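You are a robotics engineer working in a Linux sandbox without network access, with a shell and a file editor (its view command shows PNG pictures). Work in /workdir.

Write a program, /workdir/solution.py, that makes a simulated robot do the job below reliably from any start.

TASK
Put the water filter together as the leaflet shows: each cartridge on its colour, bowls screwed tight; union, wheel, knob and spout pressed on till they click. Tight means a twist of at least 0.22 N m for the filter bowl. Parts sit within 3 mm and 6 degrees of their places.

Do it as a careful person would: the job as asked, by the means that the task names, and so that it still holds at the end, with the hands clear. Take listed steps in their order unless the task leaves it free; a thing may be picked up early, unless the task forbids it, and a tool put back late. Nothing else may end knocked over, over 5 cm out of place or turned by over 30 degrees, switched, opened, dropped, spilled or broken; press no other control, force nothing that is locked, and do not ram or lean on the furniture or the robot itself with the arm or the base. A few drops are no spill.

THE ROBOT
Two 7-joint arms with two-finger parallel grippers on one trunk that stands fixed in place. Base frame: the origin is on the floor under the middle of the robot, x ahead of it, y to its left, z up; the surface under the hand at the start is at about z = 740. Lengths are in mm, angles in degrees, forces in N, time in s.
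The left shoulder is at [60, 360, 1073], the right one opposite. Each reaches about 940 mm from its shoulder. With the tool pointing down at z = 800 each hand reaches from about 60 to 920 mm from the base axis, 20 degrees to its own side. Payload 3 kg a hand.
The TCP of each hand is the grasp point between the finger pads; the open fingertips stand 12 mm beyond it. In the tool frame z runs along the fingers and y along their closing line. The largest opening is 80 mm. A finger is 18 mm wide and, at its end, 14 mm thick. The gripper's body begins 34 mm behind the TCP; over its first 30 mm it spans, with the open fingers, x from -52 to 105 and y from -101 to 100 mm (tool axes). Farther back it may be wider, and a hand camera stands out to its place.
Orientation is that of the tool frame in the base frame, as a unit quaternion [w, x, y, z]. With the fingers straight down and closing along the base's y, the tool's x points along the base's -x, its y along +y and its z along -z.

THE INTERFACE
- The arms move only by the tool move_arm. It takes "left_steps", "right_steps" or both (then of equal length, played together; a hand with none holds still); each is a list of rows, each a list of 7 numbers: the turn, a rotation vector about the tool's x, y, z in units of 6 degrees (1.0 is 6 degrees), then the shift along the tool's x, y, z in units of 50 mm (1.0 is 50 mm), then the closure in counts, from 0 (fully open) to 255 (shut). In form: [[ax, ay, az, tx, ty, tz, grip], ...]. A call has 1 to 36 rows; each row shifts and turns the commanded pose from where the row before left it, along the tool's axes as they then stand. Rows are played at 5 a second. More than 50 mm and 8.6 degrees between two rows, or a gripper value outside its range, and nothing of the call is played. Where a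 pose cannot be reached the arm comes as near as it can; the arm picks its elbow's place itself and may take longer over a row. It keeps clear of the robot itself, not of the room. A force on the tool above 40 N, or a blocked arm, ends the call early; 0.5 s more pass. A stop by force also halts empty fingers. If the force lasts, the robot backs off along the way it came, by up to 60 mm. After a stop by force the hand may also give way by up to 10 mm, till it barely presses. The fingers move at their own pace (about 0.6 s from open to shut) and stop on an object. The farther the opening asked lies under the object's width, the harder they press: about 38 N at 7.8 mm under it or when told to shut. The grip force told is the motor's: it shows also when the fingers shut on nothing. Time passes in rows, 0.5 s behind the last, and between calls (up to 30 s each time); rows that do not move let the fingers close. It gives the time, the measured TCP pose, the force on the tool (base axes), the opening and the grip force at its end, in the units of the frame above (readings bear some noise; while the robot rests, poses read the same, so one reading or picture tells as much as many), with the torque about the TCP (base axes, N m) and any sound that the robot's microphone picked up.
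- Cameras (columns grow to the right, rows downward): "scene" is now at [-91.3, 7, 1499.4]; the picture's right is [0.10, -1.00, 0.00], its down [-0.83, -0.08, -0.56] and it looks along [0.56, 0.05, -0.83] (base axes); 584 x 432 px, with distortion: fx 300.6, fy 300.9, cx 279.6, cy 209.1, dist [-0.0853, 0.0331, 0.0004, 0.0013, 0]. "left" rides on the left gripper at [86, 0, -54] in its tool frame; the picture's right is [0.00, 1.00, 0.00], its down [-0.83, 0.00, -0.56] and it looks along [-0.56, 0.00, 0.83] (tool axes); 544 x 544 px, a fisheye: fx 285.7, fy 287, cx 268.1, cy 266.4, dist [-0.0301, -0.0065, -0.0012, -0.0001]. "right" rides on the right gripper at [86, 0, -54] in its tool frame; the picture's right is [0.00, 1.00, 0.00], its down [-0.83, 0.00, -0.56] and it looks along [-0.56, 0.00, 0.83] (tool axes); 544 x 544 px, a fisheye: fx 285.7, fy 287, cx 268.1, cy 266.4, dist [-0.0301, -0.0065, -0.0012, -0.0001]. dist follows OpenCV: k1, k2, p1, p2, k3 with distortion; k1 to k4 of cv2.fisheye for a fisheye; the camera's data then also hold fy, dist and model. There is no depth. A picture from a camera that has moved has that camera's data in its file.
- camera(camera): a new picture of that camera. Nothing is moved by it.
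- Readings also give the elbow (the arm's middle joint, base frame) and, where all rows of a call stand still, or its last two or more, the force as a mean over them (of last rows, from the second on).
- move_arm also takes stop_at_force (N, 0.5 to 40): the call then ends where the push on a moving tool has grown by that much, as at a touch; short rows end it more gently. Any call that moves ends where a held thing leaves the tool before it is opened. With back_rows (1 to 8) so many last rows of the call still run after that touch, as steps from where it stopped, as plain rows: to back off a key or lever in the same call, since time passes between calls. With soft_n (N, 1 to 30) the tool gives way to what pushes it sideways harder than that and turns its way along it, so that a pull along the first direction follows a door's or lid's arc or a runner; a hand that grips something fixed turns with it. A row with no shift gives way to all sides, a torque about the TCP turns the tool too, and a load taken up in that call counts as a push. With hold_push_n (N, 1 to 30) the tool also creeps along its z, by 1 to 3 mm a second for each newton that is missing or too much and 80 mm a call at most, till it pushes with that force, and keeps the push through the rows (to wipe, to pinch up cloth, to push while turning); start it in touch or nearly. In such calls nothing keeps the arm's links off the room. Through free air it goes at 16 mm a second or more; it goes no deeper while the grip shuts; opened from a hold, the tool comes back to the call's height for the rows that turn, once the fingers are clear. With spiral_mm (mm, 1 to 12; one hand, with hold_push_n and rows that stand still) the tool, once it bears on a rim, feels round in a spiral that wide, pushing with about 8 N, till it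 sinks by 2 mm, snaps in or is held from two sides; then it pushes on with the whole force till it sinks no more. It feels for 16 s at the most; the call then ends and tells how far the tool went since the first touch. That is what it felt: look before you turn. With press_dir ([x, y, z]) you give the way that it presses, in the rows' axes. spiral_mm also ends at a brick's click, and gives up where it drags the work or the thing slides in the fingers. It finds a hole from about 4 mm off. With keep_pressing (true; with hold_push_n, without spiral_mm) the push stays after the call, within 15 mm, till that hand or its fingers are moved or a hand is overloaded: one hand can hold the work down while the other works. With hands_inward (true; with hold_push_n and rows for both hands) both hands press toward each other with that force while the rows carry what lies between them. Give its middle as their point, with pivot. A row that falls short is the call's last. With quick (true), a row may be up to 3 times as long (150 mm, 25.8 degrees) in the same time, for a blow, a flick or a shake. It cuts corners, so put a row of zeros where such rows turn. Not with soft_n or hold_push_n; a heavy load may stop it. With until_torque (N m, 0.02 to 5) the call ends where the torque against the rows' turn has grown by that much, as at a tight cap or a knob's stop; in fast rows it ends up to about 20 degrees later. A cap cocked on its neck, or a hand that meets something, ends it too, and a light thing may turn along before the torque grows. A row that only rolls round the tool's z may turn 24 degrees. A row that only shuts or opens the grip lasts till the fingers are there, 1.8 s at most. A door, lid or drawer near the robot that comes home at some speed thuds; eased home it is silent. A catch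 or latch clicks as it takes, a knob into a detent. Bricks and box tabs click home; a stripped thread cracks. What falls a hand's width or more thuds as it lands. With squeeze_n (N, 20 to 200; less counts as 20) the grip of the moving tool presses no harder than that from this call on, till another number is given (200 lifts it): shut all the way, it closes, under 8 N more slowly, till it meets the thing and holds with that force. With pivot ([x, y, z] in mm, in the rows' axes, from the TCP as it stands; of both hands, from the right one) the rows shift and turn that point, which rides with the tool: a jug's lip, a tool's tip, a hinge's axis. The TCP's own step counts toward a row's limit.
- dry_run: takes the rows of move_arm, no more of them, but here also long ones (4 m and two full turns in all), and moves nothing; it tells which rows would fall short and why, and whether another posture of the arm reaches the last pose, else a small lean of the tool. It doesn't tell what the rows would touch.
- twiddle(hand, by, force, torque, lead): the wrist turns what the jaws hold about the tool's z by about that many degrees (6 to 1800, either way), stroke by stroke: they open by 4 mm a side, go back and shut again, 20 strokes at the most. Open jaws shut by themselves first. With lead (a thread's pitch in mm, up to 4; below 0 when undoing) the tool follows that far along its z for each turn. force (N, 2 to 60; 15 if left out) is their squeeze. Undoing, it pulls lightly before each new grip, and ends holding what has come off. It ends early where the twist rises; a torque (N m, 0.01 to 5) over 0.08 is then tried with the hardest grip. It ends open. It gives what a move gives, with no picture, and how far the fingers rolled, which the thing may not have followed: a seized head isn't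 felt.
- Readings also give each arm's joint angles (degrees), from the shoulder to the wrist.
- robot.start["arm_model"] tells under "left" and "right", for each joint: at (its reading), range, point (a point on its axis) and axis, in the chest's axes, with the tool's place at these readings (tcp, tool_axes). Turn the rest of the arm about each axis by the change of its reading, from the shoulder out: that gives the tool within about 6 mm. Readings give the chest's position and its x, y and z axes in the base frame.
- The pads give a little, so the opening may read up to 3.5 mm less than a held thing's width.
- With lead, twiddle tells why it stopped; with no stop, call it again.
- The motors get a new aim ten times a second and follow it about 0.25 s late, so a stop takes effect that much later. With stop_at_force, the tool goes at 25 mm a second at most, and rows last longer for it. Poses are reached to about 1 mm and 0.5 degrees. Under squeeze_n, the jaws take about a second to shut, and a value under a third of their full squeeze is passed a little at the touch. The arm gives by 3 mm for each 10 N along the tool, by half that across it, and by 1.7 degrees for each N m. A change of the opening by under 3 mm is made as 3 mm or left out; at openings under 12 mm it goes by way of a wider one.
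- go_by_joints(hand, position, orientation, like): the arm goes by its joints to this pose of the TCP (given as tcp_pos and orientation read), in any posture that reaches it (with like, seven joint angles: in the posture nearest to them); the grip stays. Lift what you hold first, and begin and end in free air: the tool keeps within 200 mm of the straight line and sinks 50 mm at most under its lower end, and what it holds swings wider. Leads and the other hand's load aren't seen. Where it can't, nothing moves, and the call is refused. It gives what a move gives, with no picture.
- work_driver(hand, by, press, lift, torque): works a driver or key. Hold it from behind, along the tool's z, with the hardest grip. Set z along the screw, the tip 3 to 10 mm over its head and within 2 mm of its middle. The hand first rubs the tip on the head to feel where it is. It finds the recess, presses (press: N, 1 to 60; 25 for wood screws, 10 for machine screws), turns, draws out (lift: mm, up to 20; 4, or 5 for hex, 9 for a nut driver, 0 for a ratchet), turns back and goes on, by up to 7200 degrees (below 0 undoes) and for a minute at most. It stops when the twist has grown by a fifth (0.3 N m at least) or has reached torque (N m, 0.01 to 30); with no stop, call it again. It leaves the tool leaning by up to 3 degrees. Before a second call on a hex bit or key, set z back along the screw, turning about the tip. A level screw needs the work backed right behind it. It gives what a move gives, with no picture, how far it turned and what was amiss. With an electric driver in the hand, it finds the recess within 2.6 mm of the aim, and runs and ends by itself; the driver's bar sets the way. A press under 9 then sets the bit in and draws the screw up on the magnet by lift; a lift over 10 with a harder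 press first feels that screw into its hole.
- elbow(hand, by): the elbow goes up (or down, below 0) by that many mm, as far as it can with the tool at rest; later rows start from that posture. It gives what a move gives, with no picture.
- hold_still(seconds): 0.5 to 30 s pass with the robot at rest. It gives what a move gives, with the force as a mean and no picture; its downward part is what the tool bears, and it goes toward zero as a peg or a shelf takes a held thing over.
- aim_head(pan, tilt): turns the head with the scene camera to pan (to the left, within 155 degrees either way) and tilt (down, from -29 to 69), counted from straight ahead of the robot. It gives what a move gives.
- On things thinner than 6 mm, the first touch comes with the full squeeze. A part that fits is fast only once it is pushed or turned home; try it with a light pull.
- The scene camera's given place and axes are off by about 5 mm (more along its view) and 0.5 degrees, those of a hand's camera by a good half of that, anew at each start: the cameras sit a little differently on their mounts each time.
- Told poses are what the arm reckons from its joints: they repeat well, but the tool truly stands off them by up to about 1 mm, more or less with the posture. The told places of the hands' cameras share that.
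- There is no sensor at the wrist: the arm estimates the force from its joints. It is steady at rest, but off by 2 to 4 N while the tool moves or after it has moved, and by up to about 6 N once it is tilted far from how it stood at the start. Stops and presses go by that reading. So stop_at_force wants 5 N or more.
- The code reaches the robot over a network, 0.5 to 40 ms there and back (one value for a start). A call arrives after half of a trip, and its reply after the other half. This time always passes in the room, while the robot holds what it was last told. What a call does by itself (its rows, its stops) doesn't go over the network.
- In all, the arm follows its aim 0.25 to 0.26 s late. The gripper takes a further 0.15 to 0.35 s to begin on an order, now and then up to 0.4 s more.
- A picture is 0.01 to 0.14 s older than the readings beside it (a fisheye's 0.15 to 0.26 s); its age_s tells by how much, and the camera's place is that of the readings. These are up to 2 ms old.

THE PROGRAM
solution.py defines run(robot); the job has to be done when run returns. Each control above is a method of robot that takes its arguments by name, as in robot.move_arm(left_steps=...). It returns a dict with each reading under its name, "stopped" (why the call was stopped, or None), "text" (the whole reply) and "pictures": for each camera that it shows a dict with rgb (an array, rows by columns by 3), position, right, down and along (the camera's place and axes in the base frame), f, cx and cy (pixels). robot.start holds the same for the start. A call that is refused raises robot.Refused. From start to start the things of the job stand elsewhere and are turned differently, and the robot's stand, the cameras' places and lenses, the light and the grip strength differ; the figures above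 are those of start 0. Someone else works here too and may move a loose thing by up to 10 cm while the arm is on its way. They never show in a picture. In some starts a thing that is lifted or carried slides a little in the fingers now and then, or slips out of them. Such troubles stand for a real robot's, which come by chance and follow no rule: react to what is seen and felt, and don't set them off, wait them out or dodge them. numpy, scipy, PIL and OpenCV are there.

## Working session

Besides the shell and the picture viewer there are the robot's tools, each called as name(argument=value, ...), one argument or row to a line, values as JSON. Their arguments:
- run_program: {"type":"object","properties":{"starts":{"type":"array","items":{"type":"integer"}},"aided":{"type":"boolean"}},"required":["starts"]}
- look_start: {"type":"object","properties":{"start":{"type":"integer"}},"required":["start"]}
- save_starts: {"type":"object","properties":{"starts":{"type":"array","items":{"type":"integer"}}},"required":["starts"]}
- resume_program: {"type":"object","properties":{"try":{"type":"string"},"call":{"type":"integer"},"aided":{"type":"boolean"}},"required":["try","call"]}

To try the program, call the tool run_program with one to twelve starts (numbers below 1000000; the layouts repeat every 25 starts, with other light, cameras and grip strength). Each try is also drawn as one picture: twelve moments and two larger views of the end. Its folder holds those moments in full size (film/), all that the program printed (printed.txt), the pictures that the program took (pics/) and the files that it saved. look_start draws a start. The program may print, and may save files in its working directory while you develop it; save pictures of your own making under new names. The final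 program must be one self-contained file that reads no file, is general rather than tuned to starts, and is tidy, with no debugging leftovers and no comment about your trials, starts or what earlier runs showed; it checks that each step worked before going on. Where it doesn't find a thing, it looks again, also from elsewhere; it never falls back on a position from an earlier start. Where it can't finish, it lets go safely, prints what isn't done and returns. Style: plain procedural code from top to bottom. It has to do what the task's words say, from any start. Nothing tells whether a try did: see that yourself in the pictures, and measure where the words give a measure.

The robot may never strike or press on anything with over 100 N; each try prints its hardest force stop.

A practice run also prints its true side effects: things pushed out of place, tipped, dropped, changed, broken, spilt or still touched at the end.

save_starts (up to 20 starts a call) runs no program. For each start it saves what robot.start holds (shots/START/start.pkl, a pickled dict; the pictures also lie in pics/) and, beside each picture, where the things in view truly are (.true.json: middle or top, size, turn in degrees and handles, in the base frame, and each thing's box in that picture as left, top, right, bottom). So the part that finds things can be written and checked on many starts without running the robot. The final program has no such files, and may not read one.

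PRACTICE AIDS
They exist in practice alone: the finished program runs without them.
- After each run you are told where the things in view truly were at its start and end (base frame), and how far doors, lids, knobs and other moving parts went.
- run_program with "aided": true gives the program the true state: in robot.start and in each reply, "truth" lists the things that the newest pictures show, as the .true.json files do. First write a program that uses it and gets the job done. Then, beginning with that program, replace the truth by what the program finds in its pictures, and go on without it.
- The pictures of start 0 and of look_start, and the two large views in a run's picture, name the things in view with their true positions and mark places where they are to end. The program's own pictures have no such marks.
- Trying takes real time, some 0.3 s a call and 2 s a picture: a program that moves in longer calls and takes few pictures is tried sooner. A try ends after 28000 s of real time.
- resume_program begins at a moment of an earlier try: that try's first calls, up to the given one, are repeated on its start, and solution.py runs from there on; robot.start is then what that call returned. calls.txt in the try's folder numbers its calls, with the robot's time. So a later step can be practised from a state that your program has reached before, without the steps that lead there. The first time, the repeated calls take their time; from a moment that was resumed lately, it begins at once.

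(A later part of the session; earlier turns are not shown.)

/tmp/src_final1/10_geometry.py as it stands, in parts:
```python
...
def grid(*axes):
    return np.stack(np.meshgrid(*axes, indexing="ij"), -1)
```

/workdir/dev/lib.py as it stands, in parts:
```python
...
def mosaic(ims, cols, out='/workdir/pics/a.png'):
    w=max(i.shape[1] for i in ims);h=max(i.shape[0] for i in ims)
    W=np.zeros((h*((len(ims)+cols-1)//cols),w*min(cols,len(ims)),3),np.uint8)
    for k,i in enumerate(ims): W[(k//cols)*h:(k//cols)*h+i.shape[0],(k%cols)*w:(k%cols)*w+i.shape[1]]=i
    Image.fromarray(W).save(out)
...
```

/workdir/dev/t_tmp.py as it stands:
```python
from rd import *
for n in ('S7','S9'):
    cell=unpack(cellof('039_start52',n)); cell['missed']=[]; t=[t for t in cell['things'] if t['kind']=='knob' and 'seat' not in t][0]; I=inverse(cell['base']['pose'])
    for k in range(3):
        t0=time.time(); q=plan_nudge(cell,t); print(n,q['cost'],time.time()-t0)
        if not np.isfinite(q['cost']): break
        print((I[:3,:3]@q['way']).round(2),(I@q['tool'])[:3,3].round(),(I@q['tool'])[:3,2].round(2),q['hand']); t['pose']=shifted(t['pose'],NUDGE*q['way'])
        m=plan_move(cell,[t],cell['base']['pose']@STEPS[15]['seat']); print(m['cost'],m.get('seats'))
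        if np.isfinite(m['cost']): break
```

```bash
cd /workdir; cat src/90_job.py; cat src/60_look.py; cat dev/t_table.py
```

```text
# ---------------------------------------------------------------------------
# The job.
# ---------------------------------------------------------------------------

TRIES, SEARCHES = 20, 6


def refute(cell, thing):
    """Takes note that a thing isn't what it seemed, or can't be got at."""
    thing.pop("fast", None)
    cell["refuted"].append(thing)
    cell["unsure"] = True


def shift_part(cell, step, move):
    """Takes the load to its seat, or names a stop for it on the way there; tells whether it is fitted."""
    hand, thing, seat = move["hand"], move["thing"], seat_of(cell, step)
    cell["vain"] = 0
    back_off(cell, hand)
    spoil_carry(cell, step, hand, move)  #DEBUG
    if "meeting" in move:
        if not hand_over(cell, move):
            return False
        hand, cell["stops"] = OTHER[hand], [pose_of([*middle_of(thing)[:2], skin_of(thing)[:, 2].min()], move["to"][:3, :3])]
    if not move["seats"]:
        cell["stops"].insert(0, move["to"])
        return False
    entered = insert(cell, hand, step, inverse(seat) @ move["to"]) if holds(cell, hand) else None
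    if entered is not None:
        return finish(cell, hand, step, drive_home(cell, hand, step, entered))
    cell["unsure"] = True
    if holds(cell, hand):
        cell["missed"].append((hand, move["to"] @ inverse(cell["held"][hand]["grasp"])))
    return False


def advance(cell, step):
    """Makes one move toward a step; tells whether the step is done. What surprises it calls for a new survey."""
    placed = [thing for thing in cell["things"] if "fast" in thing]
    if cell["unsure"] and not placed:
        cell.update(unsure=not survey(cell), vain=cell["vain"] + 1)
    parts = placed or [thing for thing in cell["things"] if thing["kind"] == step["kind"] and "seat" not in thing]
    if not parts or (cell["unsure"] and not placed):
        cell["unsure"] = True
        return False
    seat = seat_of(cell, step)
    parts = [part for part in parts if np.linalg.norm((middle_of(part) - seat[:3, 3])[:2]) < 35] or parts
    move = plan_move(cell, parts, seat)
    thing = move.get("thing", min(parts, key=lambda part: np.linalg.norm(middle_of(part) - seat[:3, 3])))
    hand = thing["seen by"] = move.get("hand", "left" if middle_of(thing)[1] > 0 else "right")
    thing["looks"] = thing.get("looks", 0) + 1
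    views = inspect(cell, hand, thing) if thing.get("misses", 0) < 3 else []
    if not views:
        refute(cell, thing)
        return False
    if placed:
        measure_base(cell, views, thing)
    if thing.get("fast") and sits(cell, step, thing, 3.5):
        forget(cell, thing)
        return True
    if on_seat(cell, step, thing) and (step["kind"] == "bowl" or cell["refits"] < 2):
        return refit(cell, hand, step, thing, views)
    thing.pop("fast", None)
    move = plan_move(cell, [thing], seat_of(cell, step))
    move = spoil_plan(cell, step, thing, hand, move)  #DEBUG
    if np.isfinite(move["cost"]): note(step["name"], move["hand"], "cost", move["cost"], "lean", angle_between(move["grip"][:3, 2], -Z), "handover" if "meeting" in move else "seat" if move["seats"] else move["to"][:3, 3], "t", cell["reading"]["time_s"], round(time.time() - DEBUG["t0"]))  #DEBUG
    if not np.isfinite(move["cost"]) and not nudge(cell, thing):
        refute(cell, thing)
    return move.get("hand") == hand and take(cell, move, views) and shift_part(cell, step, move)


def do_step(cell, step):
    """Keeps at a step till it is done, or till its part has been moved or looked for too often; tells whether it is done."""
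    cell.update(refits=0, vain=0)
    for _ in range(TRIES):
        try:
            if advance(cell, step):
                return True
        except Exception as trouble:
            import traceback; note("CRASH", traceback.format_exc())  #DEBUG
            print(f"A move with the {step['name']} broke off: {trouble!r}")
            cell["unsure"] = True
        unload(cell)
        if time.time() - DEBUG["t0"] > 7500: break  #DEBUG
        if cell["vain"] >= SEARCHES and cell["unsure"]:
            break
    return False


def run(robot):
    if "arm_model" not in robot.start: robot.start["arm_model"] = pickle.load(open("/workdir/shots/1/start.pkl", "rb"))["arm_model"]  #DEBUG
    cell = {"robot": robot, "reading": dict(robot.start), "arms": arm_models(robot.start), "opening": dict.fromkeys(SIDE, 80),
            "held": dict.fromkeys(SIDE), "mounts": dict.fromkeys(SIDE, UNCALIBRATED), "base": {"seat": np.eye(4)}, "fitted": [],
            "things": [], "refuted": [], "missed": [], "surveys": 0, "unsure": True, "clicks": 0}
    restore(cell); DEBUG["cell"] = cell; DEBUG["truth0"] = list(robot.start.get("truth", []))  #DEBUG
    if os.path.exists("/workdir/exp.txt"): exec(open("/workdir/exp.txt").read(), globals(), {"cell": cell}); return  #DEBUG
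    for step in STEPS:
        if [s["name"] for s in STEPS].index(step["name"]) < len(cell["fitted"]): continue  #DEBUG
        if os.path.exists("/workdir/stop.txt") and step["name"] == open("/workdir/stop.txt").read().strip(): keep(cell); return  #DEBUG
        note("==", step["name"], "call", DEBUG.get("calls")); keep(cell)  #DEBUG
        if not do_step(cell, step):
            break
        cell["fitted"].append({"kind": step["kind"], "seat": step["seat"], "pose": seat_of(cell, step)})
        cell["things"].append(cell["fitted"][-1])
    for hand in SIDE:
        park(cell, hand)
    undone = [step["name"] for step in STEPS[len(cell["fitted"]):]]
    print("Not done: " + ", ".join(undone) if undone else "The filter is assembled.")
# ---------------------------------------------------------------------------
# Looking round the table.
# ---------------------------------------------------------------------------

CAMERA = np.array([86, 0, -54])
UNCALIBRATED = np.eye(4)


def take_view(cell, hand):
    picture = command(cell, "camera", camera=hand)["pictures"][hand]
    view = make_view(picture, tool_of(cell, hand), cell["reading"][hand + "_width"])
    view["hand"], view["pose"] = hand, view["told"] @ cell["mounts"][hand]
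    add_paints(view)
    return view


def view_from(cell, hand, pose):
    """A picture from this tool pose, or from as far above it as the room demands."""
    travel(cell, hand, at_least(pose, safe_height(cell, hand, [pose])), rest=4)
    return take_view(cell, hand)


def place_base(cell, pose):
    """Takes note of where the base stands, with all that is fitted to it."""
    for thing in cell["things"]:
        if "seat" in thing:
            thing["pose"] = pose @ thing["seat"]


def calibrate_hand(cell, hand):
    base = cell["base"]["pose"]
    bearing = heading(base[:3, 3] - cell["arms"][hand]["shoulder"])
    views = [view_from(cell, hand, tool_pose([*base[:2, 3], TABLE + 168], bearing + SIDE[hand] * roll, tilt))
             for roll, tilt in ((60, 0), (-10, 0), (-45, 25), (-45, -25), (-80, 0), (-150, 0))]
    cell["mounts"][hand], pose = calibrate(views, base)
    place_base(cell, pose_of(pose[:3, 3], turn(Z * heading(pose[:3, 0]))))


def area_of(corners):
    hull = cv2.convexHull(np.column_stack(cells_of(corners)[::-1]).astype(np.int32))
    return cv2.fillConvexPoly(np.zeros(FLOOR_PLAN.shape[:2], np.uint8), hull, 1) > 0


def find_parts(cell, views, table, earlier):
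    """Finds the trays and the loose parts, which are likeliest near them or near their last places, and maps the rest."""
    wood, mat = ground_paints(views, cell["things"], table)
    trays, on_table, on_tray = find_trays(mat), area_of(table), np.zeros(wood.shape, bool)
    for tray in trays:
        on_tray |= area_of(apply(tray, grid([-1, 1], [-1, 1], [0]).reshape(-1, 3) * [*TRAY, 0] / 2))
    afield = distance_to(on_tray | (height_map([cell["base"], *earlier]) > 0))
    likely = np.clip(1.6 - afield / 200, 0.5, 1) * (distance_to(~on_table) > 12)
    off_base = distance_to(height_map([cell["base"]]) > 0)
    woodless = on_table & ~on_tray & (ndimage.uniform_filter(wood, 3) < 0.2)
    foreign = distance_to(distance_to(~woodless | (distance_to(height_map(cell["things"]) > 0) < 30)) > 45) < 65
    likely *= np.where(foreign, 0.6, 1) * (off_base < 700)
    wanted = [step["kind"] for step in STEPS[len(cell["fitted"]):]]
    stands = [{"kind": "spout", "pose": tray @ pose_of(rotation=turn(Z * yaw)) @ SPOUT_STAND} for tray in trays for yaw in (0, 180)]
    for kind in ("bowl", "orange", "union", "cream", "black", "seal", "wheel", "knob", "disc", "spout", "strainer"):
        if kind == "spout":
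            cell["things"] += find_fixtures(views, cell["things"], trays)
        if kind in wanted:
            hints = [middle_of(thing)[:2] for thing in earlier + stands if thing["kind"] == kind]
            refuted = height_map(thing for thing in cell["refuted"] if thing["kind"] == kind) > 0
            doubt = np.where(ndimage.binary_dilation(refuted, iterations=10), 0.65, 1)
            count = wanted.count(kind)
            found = search(kind, floors_of(kind), views, cell["things"], table, likely * doubt, count, hints)
            if cell["surveys"] > 1 and kind == wanted[0] and sum(thing["credit"] > CONVINCING for thing in found) < count:
                found += search(kind, ON_BASE, views, cell["things"], table, 0.75 * doubt * (off_base < 10))
            cell["things"] += sorted(found, key=lambda thing: -thing["credit"])[:count]
    off_tray = distance_to(on_tray)
    for thing in cell["things"]:
        foot, top = off_tray[cells_of(middle_of(thing) + np.outer([-40, 40], thing["pose"][:3, 2]))]
        point_along(thing, Z + thing["pose"][:3, 2] * (top - foot) * (tilt_of(thing["pose"]) > 60) * (tilt_of(thing["pose"]) < 120))
    strange = ndimage.binary_opening(woodless & (distance_to(on_tray | (height_map(cell["things"]) > 0)) >= 25), iterations=5)
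    cell.update(ground=np.float32(np.where(on_tray, TRAY_TOP, TABLE)), clutter=np.float32(strange * (TABLE + 65)),
                table=on_table, bare=on_table & ~on_tray & ~strange)


def survey(cell):
    """Looks over the whole table and finds the base, the leaflet and the parts that aren't fitted yet."""
    earlier = [thing for thing in cell["things"] if thing["kind"] in GRIPS and "seat" not in thing]
    cell.update(things=[], clutter=np.float32(0), ground=np.float32(TABLE + 270))
    aside = RANDOM.uniform(-25, 25, 2) * min(cell["surveys"], 1)
    cell["surveys"] += 1
    views = [view_from(cell, hand, tool_pose([x + aside[0], SIDE[hand] * y + aside[1], TABLE + 320], 0, tilt))
             for hand in ("right", "left") for x, y, tilt in ((430, 440, 25), (690, 440, 12), (690, 110, 12), (440, 110, 25))]
    table = find_table(views)
    middle = area_of(table) & (np.abs(FLOOR_PLAN[..., 1]) < 400)
    known = [settle(cell["base"], views, cell["fitted"])] if "pose" in cell["base"] else []
    known = [base for base in known if base["rating"] > DOUBTFUL]
    for base in known or search("base", floors_of("base"), views, cell["fitted"], table, middle):
        cell["base"].update(base)
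        cell["things"] = [cell["base"], *cell["fitted"]]
        place_base(cell, base["pose"])
        beyond = middle & (FLOOR_PLAN[..., 0] > base["pose"][0, 3])
        cell["things"] += search("leaflet", floors_of("leaflet"), views, cell["things"], table, beyond)
    if not any(thing["kind"] == "leaflet" for thing in cell["things"]):
        return False
    cell["ground"], y = np.float32(TABLE + 130), cell["base"]["pose"][1, 3]
    for hand in ("left", "right"):
        if cell["mounts"][hand] is UNCALIBRATED:
            calibrate_hand(cell, hand)
        stops = np.linspace(max(330, table[:, 0].min() + 40), table[:, 0].min() + 350, 3) + aside[0]
        views += [view_from(cell, hand, tool_pose([ahead, y + SIDE[hand] * out, TABLE + 190], 0, np.interp(ahead, [400, 750], [25, 5])))
                  for out, order in ((210, -1), (360, 1), (510, -1)) for ahead in stops[::order]]
    for view in views:
        view["pose"] = view["told"] @ cell["mounts"][view["hand"]]
    find_parts(cell, views, find_table(views), earlier)
    note("surveyed call", DEBUG.get("calls"), cell["reading"]["time_s"], round(time.time() - DEBUG["t0"])); keep(cell, f"S{cell['surveys']}")  #DEBUG
    return True


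def hidden_share(tool, points, others):
    """The share of some points that other things would hide from the camera of a hand at this pose."""
    eye = apply(tool, CAMERA)
    return np.mean(cast_all(others, eye, unit(points - eye))[0] < np.linalg.norm(points - eye, axis=1) - 3)


def viewing_costs(cell, hand, poses):
    relief = relief_of(cell)
    room = clearances(relief, poses, np.vstack(hand_skin(80, 80)), HEADROOM)
    return np.where(room < MARGINS[-2], np.inf, arm_costs(cell, hand, poses, relief))


def close_poses(cell, hand, thing):
    """Two tool poses from which the hand's camera sees a thing well, from different sides."""
    shape, middle = SHAPES[thing["kind"]], middle_of(thing)
    ways = np.array(list(itertools.product(range(0, 360, 30), (0, 20, -15), (0, 40, 90, 140))))
    poses = np.array([tool_pose(middle, yaw, tilt) @ pose_of([0, 0, -45 - 0.7 * shape["radius"] - back]) for yaw, tilt, back in ways])
    costs = viewing_costs(cell, hand, poses) + ways[:, 2] / 30 + np.abs(ways[:, 1]) / 30
    points, others = skin_sample(thing), bodies(other for other in cell["things"] if other is not thing)
    for k in np.flatnonzero(np.isfinite(costs)):
        costs[k] += 8 * hidden_share(poses[k], points, others)
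    sights = poses[:, :3] @ [*CAMERA, 1] - middle
    parallax, turning = np.array([angle_between(sights, sight) for sight in sights]), wrap(np.subtract.outer(ways[:, 0], ways[:, 0]))
    pairs = np.add.outer(costs, costs) + (np.maximum(55 - parallax, 0) / 15) ** 2 + np.abs(turning) / 150
    return poses[list(np.unravel_index(pairs.argmin(), pairs.shape))]


def inspect(cell, hand, thing):
    """Takes a close look at a thing and corrects its pose; gives the pictures, or none where it isn't there."""
    cell["opening"][hand] = 80
    views = [view_from(cell, hand, pose) for pose in close_poses(cell, hand, thing)]
    others = [other for other in cell["things"] if other is not thing]
    masks, lowest = [view["clear"] for view in views], skin_of(thing)[:, 2].min()
    grounds = cell["ground"][cells_of(middle_of(thing) + 45 * BALL)]
    floors = [floor for floor in floors_of(thing["kind"]) if min(floor, TRAY_TOP) in grounds] if lowest < TRAY_TOP + 14 else [lowest]
    afresh = identify(thing["kind"], floors, views, masks, others, middle_of(thing), 2.5)
    found = most_credible([settle(thing, views, others), afresh], floors)
    note("inspect", hand, thing["kind"], check(cell, found))  #DEBUG
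    snap(views, [found], "inspect")  #DEBUG
    if found["rating"] < DOUBTFUL:
        return []
    point_along(found, thing["pose"][:3, 2])
    if thing["kind"] in ("wheel", "knob") and bore_evidence(found, views) < 0:
        found = settle({**found, "pose": reversed_pose(found)}, views, others, 0.3)
    thing.update(found)
    return views


from rd import *
def wood_plan(V):
    xs, ys = np.arange(50, 1300, 8), np.arange(-1200, 1200, 8)
    return sum(paint_volume(V, [v["clear"] for v in V], [PAINT["wood"], PAINT["mat"]], xs, ys, [TABLE]).values())[0]
def draw(V,table):
    im=np.uint8(255*np.clip(wood_plan(V),0,1))[...,None].repeat(3,2).copy(); im=cv2.resize(im,None,fx=2,fy=2)
    cv2.polylines(im,[cv2.convexHull(np.int32((table[:,1::-1]-[-1200,50])/4))],True,(255,0,0),1); return im[::-1,::-1]
if __name__=='__main__':
    d='052_start224'; V1=first_survey(d); V2=views(d,pics(d,263,348)); ims=[]
    for V in (V1[:8],V1,V2[:8],V2):
        t=find_table(V); print(len(V),t.min(0),t.max(0)); ims.append(draw(V,t))
    mosaic(ims,2,'/tmp/m.png')
```

```bash
cd /workdir; cat src/70_plan.py; cat dev/rd.py; ls /tmp/plans | head -60
```

```text
# ---------------------------------------------------------------------------
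# Planning: which hand takes a part how, and by which stops it gets to its seat.
# ---------------------------------------------------------------------------

SPINS = np.arange(0, 360, 15)
GAP, TIGHT_GAP = 14.0, 7.0
STOP_COST = 5.0
MEETING, APART = np.array([510, 0, 1090]), 90.0
TIGHTNESS = ((6, 2.5, 1, 0.3), (20, 10, 5, 3, 2, 1.2, 0.7, 0.3))
LAID = {"disc": 37, **dict.fromkeys(("bowl", "strainer", "wheel", "knob", "spout", *CARTRIDGES), 90)}

# Ways to hold a part: the TCP's place in it (x counts toward the hand), the width there, leans from its axis, a cost,
# and for a grip on its end faces the fingers' roll.
GRIPS = {
    "seal": [((0, 27.2, 14.8), 3.9, [0], 0)],
    **{paint: [((0, 0, 76), 37, range(0, 76, 15), 0), ((5, 0, 55), 37, [90], 0), ((5, 0, 75), 37, [90], 1)] for paint in CARTRIDGES},
    "disc": [((0, 0, 21), 41.8, range(0, 61, 10), 0), ((0, 0, 26), 41.8, (0, 10, 20), 2), ((3, 0, 24), 41.8, (30, 40), 2),
             ((3, 0, 16), 41.8, (90, 135), 0), ((0, 0, 7), 41.8, (160, 180), 0)],
    "bowl": [((0, 0, 116.5), 34.4, [0], 0), ((0, 0, 92), 57, (30, 40, 50), 0), ((4, 0, 94), 57, (60, 70, 80, 90), 0),
             ((0, 0, 115), 34.4, (40, 50, 60), 4), ((5, 0, 111), 34.4, (75, 90), 5), ((5, 0, 57), 57, (60, 90, 120), 10),
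             ((5, 0, 30), 57, (90, 120), 14)],
    "strainer": [((0, 0, 36), 13.4, (0, 10, 20), 0), ((9.5, 0, 31), 13.4, (35, 45, 55), 0), ((7, 0, 22), 13.4, [90], 0)],
    "union": [((0, 0, 30), 33.8, range(0, 61, 10), 0), ((0, 0, 34), 33.8, (0, 10, 20), 3), ((4, 0, 32), 33.8, (30, 45), 3),
              ((5, 0, 6), 33.8, [90], 0), ((3, 0, 2), 33.8, (115, 135, 160), 0), ((0, 0, 1), 33.8, [180], 0)],
    "wheel": [((0, 0, 19), 31.8, (0, 10, 20), 0), ((1.5, 0, 17), 31.8, (35, 45, 55), 0),
              ((5, 0, 6), 31.8, (90, 115), 0), ((1.5, 0, 0), 31.8, [135], 0), ((0, 0, -2), 31.8, (160, 180), 0),
              ((5, 0, 8.5), 17, [90], 4, 90)],
    "knob": [((0, 0, 25), 25.2, (0, 10, 20), 0), ((4.5, 0, 22), 25.2, (35, 45, 55), 0),
             ((5, 0, 8), 25.2, (90, 115), 0), ((4.5, 0, 1.5), 25.2, [135], 0), ((0, 0, -1), 25.2, (160, 180), 0),
             ((5, 0, 12), 23.5, [90], 4, 90)],
    "spout": [((0, 0, 106), 9.8, (0, 10, 20), 0), ((9.5, 0, 62), 9.8, (35, 45, 55), 0), ((9, 0, 62), 9.8, (70, 90), 2)],
}

# Ways to press a part home with the fingertips, in the same form.
PRESSES = {
    "seal": [((0, 0, 17), 52, [0], 0)],
    **{kind: [((0, 0, top + 12), 0, (0, 10, 20), 0)]
       for kind, top in (("strainer", 32.8), ("union", 31.5), ("wheel", 17), ("knob", 23.5))},
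}


def grips_of(entries):
    """Tool poses in a part's frame, by way of holding and by spin round its axis; each way's width, lean and cost."""
    ways = np.array([(*point, width, sign * lean, cost, sum(roll)) for point, width, leans, cost, *roll in entries
                     for lean in leans for sign in ((1, -1) if lean else (1,))], float)
    tools = [tool_pose(way[:3] * [np.sign(way[4]), 1, 1], 0, way[4]) @ pose_of(rotation=turn(Z * way[6])) for way in ways]
    return np.array([[pose_of(rotation=turn(Z * spin)) @ tool for spin in SPINS] for tool in tools]), *ways[:, 3:6].T


def in_boxes(points, boxes, margin=0):
    return any(((points > low - margin) & (points < high + margin)).all(1).any() for low, high, _ in boxes)


@functools.cache
def self_fouls(kind):
    """Which grips would meet the part elsewhere than with the pads."""
    grips, widths, _, _ = grips_of(GRIPS[kind])
    fouls = np.zeros(grips.shape[:2], bool)
    for way, spin in np.ndindex(fouls.shape):
        points = apply(inverse(grips[way, spin]), SHAPES[kind]["skin"][:, :3])
        fouls[way, spin] = in_boxes(points, swept_boxes(widths[way] + 1.5, widths[way] + GAP))
    return fouls


@functools.cache
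def hands_clash(kind, first, second, spin):
    """Whether two hands with these ways of holding a part, spun apart by so many steps, would meet as they come and go."""
    grips, widths, _, _ = grips_of(GRIPS[kind])
    one, other = (grips[first, 0], widths[first]), (grips[second, spin], widths[second])
    return angle_between(one[0][:3, 2], other[0][:3, 2]) < 85 or any(
        in_boxes(apply(inverse(still) @ moving, np.vstack(hand_skin(width, width + GAP)) - back * Z), swept_boxes(held, held + GAP), 2)
        for (moving, width), (still, held) in ((one, other), (other, one)) for back in (0, 30, 60))


def tool_costs(cell, tools, costs, widths, relief, gap):
    """For each hand, these costs of a table of tool poses plus those of leaning, tight room, strain and earlier misses."""
    lean, slope = angle_between(tools[..., :3, 2], -Z), np.abs(angle_between(tools[..., :3, 1], Z) - 90)
    costs = costs + np.where((lean < 62) & (slope < 26), (lean / 30) ** 2 + (slope / 10) ** 2, np.inf)
    for row, poses, width in zip(costs, tools, widths):
        for points, sunk, penalties in zip(hand_skin(width, width + gap), (0, 1) if gap == TIGHT_GAP else (1, 5), TIGHTNESS):
            tried = np.isfinite(row)
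            room = clearances(relief, poses[tried], points, sunk)
            row[tried] += np.array([np.inf, *penalties, 0, 0, 0, 0, 0])[(room / PITCH + 1).astype(int)]
    totals = {hand: costs.copy() for hand in SIDE}
    for (hand, total), height in itertools.product(totals.items(), (0, 45)):
        tried = np.isfinite(total) & (np.linalg.norm(tools[..., :2, 3] - cell["arms"][hand]["shoulder"][:2], axis=-1) < 1000)
        total += np.where(tried, np.maximum(-SIDE[hand] * tools[..., 1, 3] - 100, 0) / 200, np.inf)
        if tried.any():
            total[tried] += arm_costs(cell, hand, [shifted(tool, Z * height) for tool in tools[tried]], relief) / 2
    for hand, missed in cell["missed"]:
        near = np.linalg.norm(tools[..., :3, 3] - missed[:3, 3], axis=-1) < 20
        totals[hand] += near * (2 + 10 * (np.abs(tools - missed)[..., :3, :3].max((2, 3)) < 0.45))
    return totals


def station(cell, kind, pose, relief, gap=GAP, seat=False):
    """A pose of a part, with the cost of each grip on it there for each hand."""
    if kind not in KEYED and 1 < tilt_of(pose) < 179:
        across = unit(np.cross(Z, pose[:3, 2]))
        pose = pose_of(pose[:3, 3], np.column_stack([np.cross(across, pose[:3, 2]), across, pose[:3, 2]]))
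    grips, widths, leans, extras = grips_of(GRIPS[kind])
    costs = extras[:, None] / 2 + (np.where(self_fouls(kind), np.inf, 0) if kind in KEYED else 0 * SPINS)
    if seat:
        costs += np.where((leans != 0) & (kind == "bowl"), np.inf, (leans / 20) ** 2)[:, None]
    tools = shifted(pose, Z * seat * ENTRIES[kind][1]) @ grips
    return {"pose": pose, "gap": gap, **tool_costs(cell, tools, costs + 12 * (gap == TIGHT_GAP), widths, relief, gap)}


def move_of(start, hand, grip, width, end, twist):
    return {"hand": hand, "thing": start.get("thing"), "grip": grip, "width": width, "gap": start["gap"],
            "from": start["pose"], "to": end["pose"] @ pose_of(rotation=turn(Z * twist)), "seats": not end["onward"]}


def best_move(kind, starts, ends):
    """The cheapest way to take a part from one of some stations to one of others with a single grip."""
    grips, widths, _, _ = grips_of(GRIPS[kind])
    best = {"cost": np.inf}
    for start, end, hand in itertools.product(starts, ends, SIDE):
        costs = start[hand] + (end[hand] if kind in KEYED else end[hand].min(1, keepdims=True)) + end["onward"]
        way, spin = np.unravel_index(costs.argmin(), costs.shape)
        if costs[way, spin] < best["cost"]:
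            twist = 0 if kind in KEYED else SPINS[end[hand][way].argmin()] - SPINS[spin]
            best = {**move_of(start, hand, grips[way, spin], widths[way], end, twist), "cost": costs[way, spin]}
    return best


def meeting_of(cell, hand, given, taken):
    """The strain on both arms, and the pose in the air, at which a part passes best from this hand's grip to the other's."""
    facing = turn_onto(given[:3, 2] - taken[:3, 2], -SIDE[hand] * Y)
    poses = np.array([pose_of(MEETING, turn(Y * roll) @ facing) for roll in range(0, 360, 20)])
    strain = sum(postures(cell["arms"][own], poses @ grip)[1] + np.where((poses @ grip)[:, 2, 2] > 0.1, np.inf, 0)
                 for own, grip in ((hand, given), (OTHER[hand], taken)))
    return strain.min(), poses[strain.argmin()]


def best_handover(cell, kind, starts, ends):
    """The cheapest way to take a part from one of some stations with one hand, and to one of others with the other."""
    grips, widths, _, _ = grips_of(GRIPS[kind])
    best = {"cost": np.inf}
    for end, start, hand in itertools.product(ends, starts, SIDE):
        taking, tried = end[OTHER[hand]], set()
        seating = taking if kind in KEYED else taking.min(1, keepdims=True) + 0 * SPINS
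        costs = np.add.outer(start[hand], seating) + end["onward"] + 3 * STOP_COST
        for way, spin, next_way, next_spin in zip(*np.unravel_index(costs.argsort(None), costs.shape)):
            cost, pairing = costs[way, spin, next_way, next_spin], (way, next_way, (next_spin - spin) % len(SPINS))
            if cost >= best["cost"] or len(tried) == 10:
                break
            if pairing in tried or hands_clash(kind, *pairing):
                continue
            tried.add(pairing)
            strain, meeting = meeting_of(cell, hand, grips[way, spin], grips[next_way, next_spin])
            if cost + strain < best["cost"]:
                twist = 0 if kind in KEYED else SPINS[taking[next_way].argmin()] - SPINS[next_spin]
                best = {**move_of(start, hand, grips[way, spin], widths[way], end, twist), "cost": cost + strain,
                        "meeting": meeting, "taken": (grips[next_way, next_spin], widths[next_way])}
    return best


def stops_for(cell, kind, tilt, ends):
    """Stations on the bare table where a part may be put down with this tilt, roomy and near its way between two ends."""
    shape, relief, stops = SHAPES[kind], relief_of(cell), []
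    room = distance_to(~cell["bare"] | (relief[0] > TABLE))
    places, room = FLOOR_PLAN[::8, ::8].reshape(-1, 3), room[::8, ::8].ravel()
    way = sum(np.linalg.norm(places - end, axis=1) for end in ends)
    costs = np.where(room > shape["radius"] * (1 if tilt else 0.5) + 20, way / 5 - np.minimum(room, 110), np.inf)
    for _ in range(6):
        spot = costs.argmin()
        for yaw in range(0, 360, 45 if tilt or kind in KEYED else 360) if np.isfinite(costs[spot]) else ():
            rotation = turn(Z * yaw) @ turn(Y * tilt)
            offset = [*(rotation @ shape["middle"])[:2], (shape["skin"][:, :3] @ rotation[2]).min()]
            stop = station(cell, kind, pose_of(places[spot] - offset, rotation), relief)
            stops.append({**stop, "onward": STOP_COST + way[spot] / 300 + max(0, 80 - room[spot]) / 30})
        costs[np.linalg.norm(places - places[spot], axis=1) < 110] = np.inf
    return stops


def levelled(seal):
    """A seal's pose as the pads will level it, and a cost for each pinch: one that leans is taken at its highest point."""
    leaning = tilt_of(seal) > 5
    summit = seal[:3, 3] + 27 * leaning * unit(Z - seal[2, 2] * seal[:3, 2])
    level = nudged(seal, np.r_[0, 0, 0, turn_vector(turn_onto(seal[:3, 2], Z))], summit)
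    pinches = (level @ grips_of(GRIPS["seal"])[0])[..., :2, 3]
    return level, leaning * (np.linalg.norm(pinches - summit[:2], axis=-1) / 6) ** 2


def props_another(cell, thing):
    """Whether a thing may be what keeps a round part, which lies askew against it, from rolling away."""
    skin = cKDTree(skin_of(thing))
    return any(other is not thing and other["kind"] == thing["kind"] and askew(other["pose"]) > 3
               and skin.query(skin_of(other))[0].min() < 6 for other in cell["things"])


def starts_of(cell, thing):
    """The stations that a thing is at. Its own way up and a hand that has seen it closely are preferred."""
    under = [other for other in cell["things"] if other["kind"] == "pedestal" and thing["kind"] == "seal"
             and np.linalg.norm(middle_of(other) - middle_of(thing)) < 9]
    pose, extra = levelled(thing["pose"]) if thing["kind"] == "seal" else (thing["pose"], 0)
    relief, poses = relief_of(cell, [thing, *under]), [pose] + [reversed_pose(thing)] * (thing["kind"] in REVERSIBLE)
    sunk, extra = max(0, TABLE - skin_of(thing)[:, 2].min()), extra + 30 * props_another(cell, thing)
    starts = [{**station(cell, thing["kind"], shifted(pose, Z * sunk), relief, gap), "thing": thing}
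              for pose in poses for gap in (GAP, TIGHT_GAP)]
    for start, hand in itertools.product(starts, SIDE):
        upturned = start["pose"][:3, 2] @ thing["pose"][:3, 2] < 0
        start[hand] += extra + 2 * thing.get("looks", 1) ** 2 * (thing.get("seen by") != hand) + 25 * upturned
    return starts


def plan_move(cell, things, seat):
    """The first move on the cheapest way of one of these parts to its seat, by stops on the table or the other hand where that helps."""
    kind, starts = things[0]["kind"], [start for thing in things for start in starts_of(cell, thing)]
    relief = relief_of(cell, things if len(things) == 1 else ())
    goals = [{**station(cell, kind, seat, relief, gap, seat=True), "onward": 0} for gap in (TIGHT_GAP + 1, TIGHT_GAP)]
    for level, tilt in enumerate([0] * (kind != "spout") + ([LAID[kind]] if kind in LAID else [])):
        if best_move(kind, starts, goals)["cost"] < (3 * level + 2) * STOP_COST:
            break
        stops = stops_for(cell, kind, tilt, (seat[:3, 3], np.mean([middle_of(thing) for thing in things], 0)))
        risk = 2 * STOP_COST * (kind in ("disc", "strainer", "seal") and not tilt)
        goals += [{**stop, "onward": stop["onward"] + risk + best_move(kind, [stop], goals)["cost"]} for stop in stops]
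    move = best_move(kind, starts, goals)
    if move["cost"] > 6 * STOP_COST and kind not in ("seal", "bowl"):
        move = min(move, best_handover(cell, kind, starts, goals), key=lambda option: option["cost"])
    return move


def plan_nudge(cell, thing):
    """The cheapest push that brings a part out into the open, with the shut fingers or with one of the open ones."""
    skin, middle, whole, without = skin_of(thing), middle_of(thing), relief_of(cell), relief_of(cell, [thing])
    floor = np.maximum(cell["ground"], skin[:, 2].min())
    room, inland = np.minimum(distance_to(without[0] > floor + 23), 110), distance_to(~cell["table"])
    grips, widths, _, extras = grips_of([((0, 0, 0), 0, (0, 20, 40, 55), 0), *(((0, y, 0), 80, (0, 25, 50), 3) for y in (-47, 47))])
    best = {"cost": np.inf}
    for length, aside, angle in itertools.product((40, 16), (0, -5, 5), range(0, 360, 15)):
        way, left, _ = turn(Z * angle).T
        clashes = [np.mean(without[0][cells_of(skin + share * length * way)] > skin[:, 2] + 2) for share in (0, 1 / 3, 2 / 3, 1)]
        cost = 150 * (max(clashes) - clashes[0]) - (room[cells_of(middle + length * way)] - room[cells_of(middle)]) / 3
        cost += 30 * (inland[cells_of(middle + length * way)] < min(60, inland[cells_of(middle)])) + abs(aside) + 200 / length - 5
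        lane = skin[np.abs((skin - middle) @ left - aside) < 8] - middle
        start = middle + ((lane @ way).min(initial=0) - 18) * way + aside * left
        stroke = (length + 6) * way
        start[2] = 12 + min(0.4 * np.ptp(skin[:, 2]), 10) + floor[cells_of(np.linspace(start, start + stroke, 9))].max()
        if cost < min(best["cost"], 15):
            tools = pose_of(start) @ grips
            first = tool_costs(cell, tools, cost + extras[:, None] + 0 * SPINS, widths, whole, 0)
            open_ways = np.where(np.isfinite(np.minimum(*first.values())), 0, np.inf)
            last = tool_costs(cell, pose_of(stroke) @ tools, open_ways, widths, without, 0)
            for hand in SIDE:
                costs = first[hand] + last[hand]
                if costs.min() < best["cost"]:
                    best = {"cost": costs.min(), "hand": hand, "stroke": stroke,
                            "tool": tools.reshape(-1, 4, 4)[costs.argmin()], "width": widths[costs.min(1).argmin()]}
    return best
from lib import *
import gzip
def cellof(d,n): return pickle.load(gzip.open(f'/workdir/runs/{d}/cell{n}.pkl.gz'))
def pics(d,a=1,b=9999): return [f for f in sorted(glob.glob(f'/workdir/runs/{d}/pics/*.png'),key=num) if a<=num(f)<=b and 'scene' not in f]
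def num(f): return int(f.split('/')[-1].split('_')[0])
def near(d,p,a=1,b=9999,dist=200):
    out=[]
    for f in pics(d,a,b):
        j=json.load(open(f.replace('.png','.json'))); r=np.array(p)-j['position']
        if np.linalg.norm(r)<dist and angle_between(r,j['along'])<35: out.append(f)
    return out
def anycell(d): return pickle.load(gzip.open(sorted(glob.glob(f'/workdir/runs/{d}/cell[1-9S]*.pkl.gz'))[0]))
def views(d,fs,w=80,m=None):
    f=f'/workdir/runs/{d}/mounts.pkl'; m=m or (pickle.load(open(f,'rb')) if os.path.exists(f) else anycell(d)['mounts']); V=[]
    for f in fs:
        h='left' if 'left' in f else 'right'; v=loadview(f,m[h],w); v["hand"]=h; rgb=v["rgb"]; add_paints(v); V.append(v if os.environ.get("LEAN") else {**v,"rgb":rgb})
    return V
def truth_of(d):
    t=json.load(open(glob.glob(f'/workdir/shots/{int(d.split("start")[1])%25}/pics/*scene*.true.json')[0])); return t['things']
def unpack(cell):
    cell["ground"] = np.float32(cell["ground"]); cell["clutter"] = np.float32(cell["clutter"])
    cell["bare"] = np.unpackbits(cell["bare"])[:cell["ground"].size].reshape(cell["ground"].shape) > 0; cell.setdefault('table', ndimage.binary_fill_holes(ndimage.binary_closing(cell['bare'] | (cell['ground'] > TABLE), iterations=5))); return cell
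def first_survey(d):
    """views of the first survey, calibrated (cached)"""
    fs=pics(d)[:38]; f=f'/workdir/runs/{d}/mounts.pkl'
    if glob.glob(f'/workdir/runs/{d}/cell[1-9S]*.pkl.gz'): m=anycell(d)['mounts']
    elif os.path.exists(f): m=pickle.load(open(f,'rb'))
    else:
        t=truth_of(d)[0]; B=pose_of([*t['centre'][:2],TABLE],turn(Z*t['yaw'])); m={}
        for h,a in (('left',8),('right',23)): m[h]=calibrate([loadview(x) for x in fs[a:a+6]],B)[0]
        pickle.dump(m,open(f,'wb'))
    return views(d,fs[:8]+fs[14:23]+fs[29:],m=m)
035_start38.pkl
035_start39.pkl
035_start40.pkl
035_start41.pkl
036_start42.pkl
036_start43.pkl
036_start44.pkl
036_start45.pkl
036_start46.pkl
039_start50.pkl
039_start52.pkl
039_start53.pkl
039_start54.pkl
039_start55.pkl
041_start56.pkl
041_start57.pkl
041_start58.pkl
041_start59.pkl
041_start60.pkl
045_start78.pkl
045_start81.pkl
045_start83.pkl
045_start87.pkl
045_start97.pkl
050_start128.pkl
050_start131.pkl
050_start133.pkl
050_start134.pkl
050_start144.pkl
051_start125.pkl
051_start127.pkl
051_start129.pkl
051_start130.pkl
051_start136.pkl
051_start137.pkl
051_start138.pkl
051_start139.pkl
051_start146.pkl
051_start147.pkl
052_start201.pkl
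052_start207.pkl
052_start210.pkl
052_start215.pkl
052_start216.pkl
052_start217.pkl
052_start218.pkl
052_start220.pkl
052_start223.pkl
052_start224.pkl
```

```bash
cd /workdir/dev; cat > /tmp/t.py <<'E'
from rd import *
xs, ys = np.arange(50, 1300, 8), np.arange(-1200, 1200, 8)
def ft(top,cut):
    top=top.copy()
    if cut:
        k=(top[2:] - top[:-2]).sum(1).argmax(); top[:k+1]=0
    patches, _ = ndimage.label(ndimage.binary_opening(ndimage.uniform_filter(top, 3) > 0.15, iterations=4))
    inner = (patches > 0) & (np.bincount(patches.ravel())[patches] > 1000) & ndimage.binary_opening(top > 0.3, iterations=2)
    corners = cv2.convexHull(grid(xs, ys)[inner].astype(np.float32))[:, 0]
    return corners
ims=[]
for f in sorted(glob.glob('/tmp/plans/*.pkl')):
    p8,p26,t8,t26=pickle.load(open(f,'rb')); row=[]
    for p in (p8,p26):
        r=(p[2:]-p[:-2]).sum(1); k=r.argmax(); r2=r.copy(); r2[max(0,k-4):k+5]=0
        c=ft(p,1); c0=ft(p,0)
        row.append(f"edge {xs[k+1]} {r[k]:.0f} / {r2.max():.0f}@{xs[r2.argmax()+1]} x {c0[:,0].min():.0f}->{c[:,0].min():.0f}..{c[:,0].max():.0f} y {c[:,1].min():.0f}..{c[:,1].max():.0f}")
    print(f[11:-4],' | '.join(row))
    if any(s in f for s in ('224','131','215','223','220','201','start58','start43')):
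        im=np.uint8(255*np.clip(p26,0,1))[...,None].repeat(3,2).copy(); im=cv2.resize(im,None,fx=2,fy=2)
        cv2.polylines(im,[cv2.convexHull(np.int32((c[:,::-1]-[-1200,50])/4))],True,(255,0,0),1); ims.append(im[::-1,::-1])
mosaic(ims,2,'/tmp/m.png')
E
python /tmp/t.py 2>&1 || (cp /tmp/t.py t_tmp.py; python t_tmp.py)
```

```text
Traceback (most recent call last):
  File "/tmp/t.py", line 1, in <module>
    from rd import *
ModuleNotFoundError: No module named 'rd'
035_start38 edge 274 103 / 15@658 x 266->274..1138 y -816..944 | edge 274 147 / 15@658 x 266->274..1138 y -816..1096
035_start39 edge 274 120 / 17@490 x 274->274..1138 y -856..920 | edge 274 167 / 21@490 x 274->274..1138 y -856..1144
035_start40 edge 274 116 / 31@658 x 274->274..1146 y -968..856 | edge 274 164 / 39@658 x 274->274..1146 y -968..1024
035_start41 edge 274 121 / 23@330 x 274->274..1130 y -960..912 | edge 274 169 / 18@490 x 274->274..1130 y -960..1032
036_start42 edge 218 109 / 27@434 x 226->226..1074 y -912..912 | edge 226 146 / 35@442 x 226->226..1074 y -920..1072
036_start43 edge 274 118 / 34@650 x 274->274..1130 y -864..920 | edge 274 166 / 35@650 x 274->274..1130 y -864..1120
036_start44 edge 322 105 / 16@682 x 322->322..1186 y -832..936 | edge 322 143 / 18@538 x 186->322..1186 y -832..1064
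036_start45 edge 322 117 / 16@706 x 322->322..1178 y -760..952 | edge 322 157 / 19@546 x 322->322..1178 y -760..1192
036_start46 edge 226 118 / 13@442 x 226->226..1090 y -904..880 | edge 226 161 / 18@442 x 226->226..1090 y -904..1064
039_start50 edge 226 111 / 27@610 x 226->226..1098 y -816..968 | edge 226 156 / 28@610 x 226->226..1098 y -816..1104
039_start52 edge 226 102 / 20@602 x 226->226..1210 y -752..1008 | edge 226 151 / 19@602 x 226->226..1210 y -752..1160
039_start53 edge 322 111 / 20@690 x 322->322..1178 y -816..952 | edge 322 149 / 19@690 x 322->322..1178 y -816..1168
039_start54 edge 274 93 / 22@666 x 274->274..1146 y -768..1016 | edge 274 144 / 20@666 x 274->274..1146 y -768..1176
039_start55 edge 474 132 / 11@858 x 474->474..1250 y -864..920 | edge 474 157 / 14@698 x 474->474..1298 y -864..1120
041_start56 edge 274 113 / 20@650 x 274->274..1098 y -904..904 | edge 274 157 / 22@650 x 274->274..1098 y -912..1088
041_start57 edge 322 108 / 24@546 x 322->322..1186 y -968..864 | edge 322 151 / 26@546 x 322->322..1186 y -968..992
041_start58 edge 226 103 / 18@282 x 226->226..1082 y -816..960 | edge 226 151 / 18@282 x 226->226..1082 y -816..984
041_start59 edge 370 118 / 20@754 x 370->370..1242 y -768..952 | edge 370 153 / 21@754 x 370->378..1242 y -768..1192
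041_start60 edge 322 108 / 18@538 x 322->322..1186 y -864..904 | edge 322 150 / 25@538 x 322->322..1186 y -864..1072
045_start78 edge 322 112 / 18@690 x 322->322..1186 y -824..944 | edge 322 152 / 16@690 x 322->322..1186 y -824..1168
045_start81 edge 266 110 / 22@650 x 266->266..1130 y -912..896 | edge 266 155 / 22@618 x 266->266..1130 y -912..1096
045_start83 edge 218 104 / 24@602 x 226->226..1090 y -824..968 | edge 226 150 / 24@602 x 226->226..1090 y -824..1104
045_start87 edge 226 94 / 36@602 x 218->226..1242 y -928..912 | edge 226 146 / 34@602 x 226->226..1242 y -920..1032
045_start97 edge 378 117 / 14@594 x 378->378..1234 y -872..920 | edge 378 148 / 21@594 x 378->378..1234 y -872..1128
050_start128 edge 322 115 / 18@690 x 322->322..1170 y -808..944 | edge 322 155 / 16@594 x 322->322..1170 y -808..1184
050_start131 edge 274 102 / 18@658 x 202->274..1130 y -920..896 | edge 274 142 / 22@658 x 50->274..1130 y -920..992
050_start133 edge 218 97 / 21@602 x 218->218..1082 y -808..960 | edge 218 138 / 19@602 x 218->218..1082 y -808..1072
050_start134 edge 370 107 / 25@434 x 378->378..1234 y -768..952 | edge 370 137 / 25@434 x 370->370..1234 y -768..1192
050_start144 edge 322 107 / 15@682 x 322->322..1178 y -816..960 | edge 322 148 / 18@546 x 322->322..1178 y -816..1160
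051_start125 edge 218 81 / 19@602 x 218->218..1090 y -808..968 | edge 226 124 / 23@602 x 226->226..1090 y -808..1112
051_start127 edge 218 94 / 19@602 x 218->218..1218 y -768..1016 | edge 218 136 / 24@602 x 210->218..1218 y -768..1136
051_start129 edge 274 103 / 22@666 x 274->274..1138 y -768..1008 | edge 274 152 / 24@658 x 274->274..1138 y -776..1168
051_start130 edge 474 129 / 10@858 x 474->474..1242 y -864..920 | edge 474 161 / 14@690 x 474->474..1298 y -864..1120
051_start136 edge 426 121 / 13@642 x 426->426..1250 y -816..952 | edge 426 151 / 19@642 x 426->426..1258 y -816..1152
051_start137 edge 218 105 / 36@602 x 226->226..1250 y -920..912 | edge 218 148 / 28@610 x 226->226..1250 y -920..1048
051_start138 edge 274 112 / 20@658 x 274->274..1138 y -816..968 | edge 274 152 / 24@666 x 266->274..1138 y -816..1104
051_start139 edge 274 117 / 18@658 x 274->274..1130 y -856..920 | edge 274 165 / 19@490 x 274->274..1130 y -856..1160
051_start146 edge 226 112 / 13@442 x 226->226..1098 y -912..880 | edge 226 155 / 16@442 x 226->226..1098 y -912..1024
051_start147 edge 378 122 / 15@730 x 378->378..1226 y -864..912 | edge 378 151 / 20@594 x 370->378..1226 y -864..1080
052_start201 edge 274 104 / 14@346 x 274->274..1138 y -808..944 | edge 274 146 / 11@682 x 274->274..1138 y -808..1160
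052_start207 edge 322 120 / 22@546 x 322->322..1178 y -976..888 | edge 322 163 / 25@546 x 330->330..1178 y -976..1056
052_start210 edge 322 104 / 18@714 x 322->322..1194 y -864..920 | edge 322 138 / 24@538 x 322->322..1194 y -864..1152
052_start215 edge 274 110 / 28@658 x 266->274..1138 y -960..840 | edge 274 154 / 36@658 x 234->274..1138 y -960..1024
052_start216 edge 274 120 / 18@490 x 274->274..1138 y -952..888 | edge 274 166 / 18@658 x 274->274..1138 y -952..1032
052_start217 edge 226 114 / 30@442 x 226->226..1250 y -904..912 | edge 226 157 / 38@442 x 226->226..1250 y -904..1072
052_start218 edge 274 122 / 35@650 x 274->274..1138 y -864..920 | edge 274 168 / 34@650 x 274->274..1138 y -864..1104
052_start220 edge 322 112 / 14@706 x 322->322..1178 y -760..952 | edge 322 151 / 16@538 x 322->322..1178 y -760..1192
052_start223 edge 322 106 / 23@706 x 322->322..1170 y -760..944 | edge 322 143 / 30@706 x 322->322..1170 y -760..1192
052_start224 edge 274 85 / 24@658 x 178->274..1146 y -816..944 | edge 274 128 / 36@658 x 58->274..1146 y -816..1144
```

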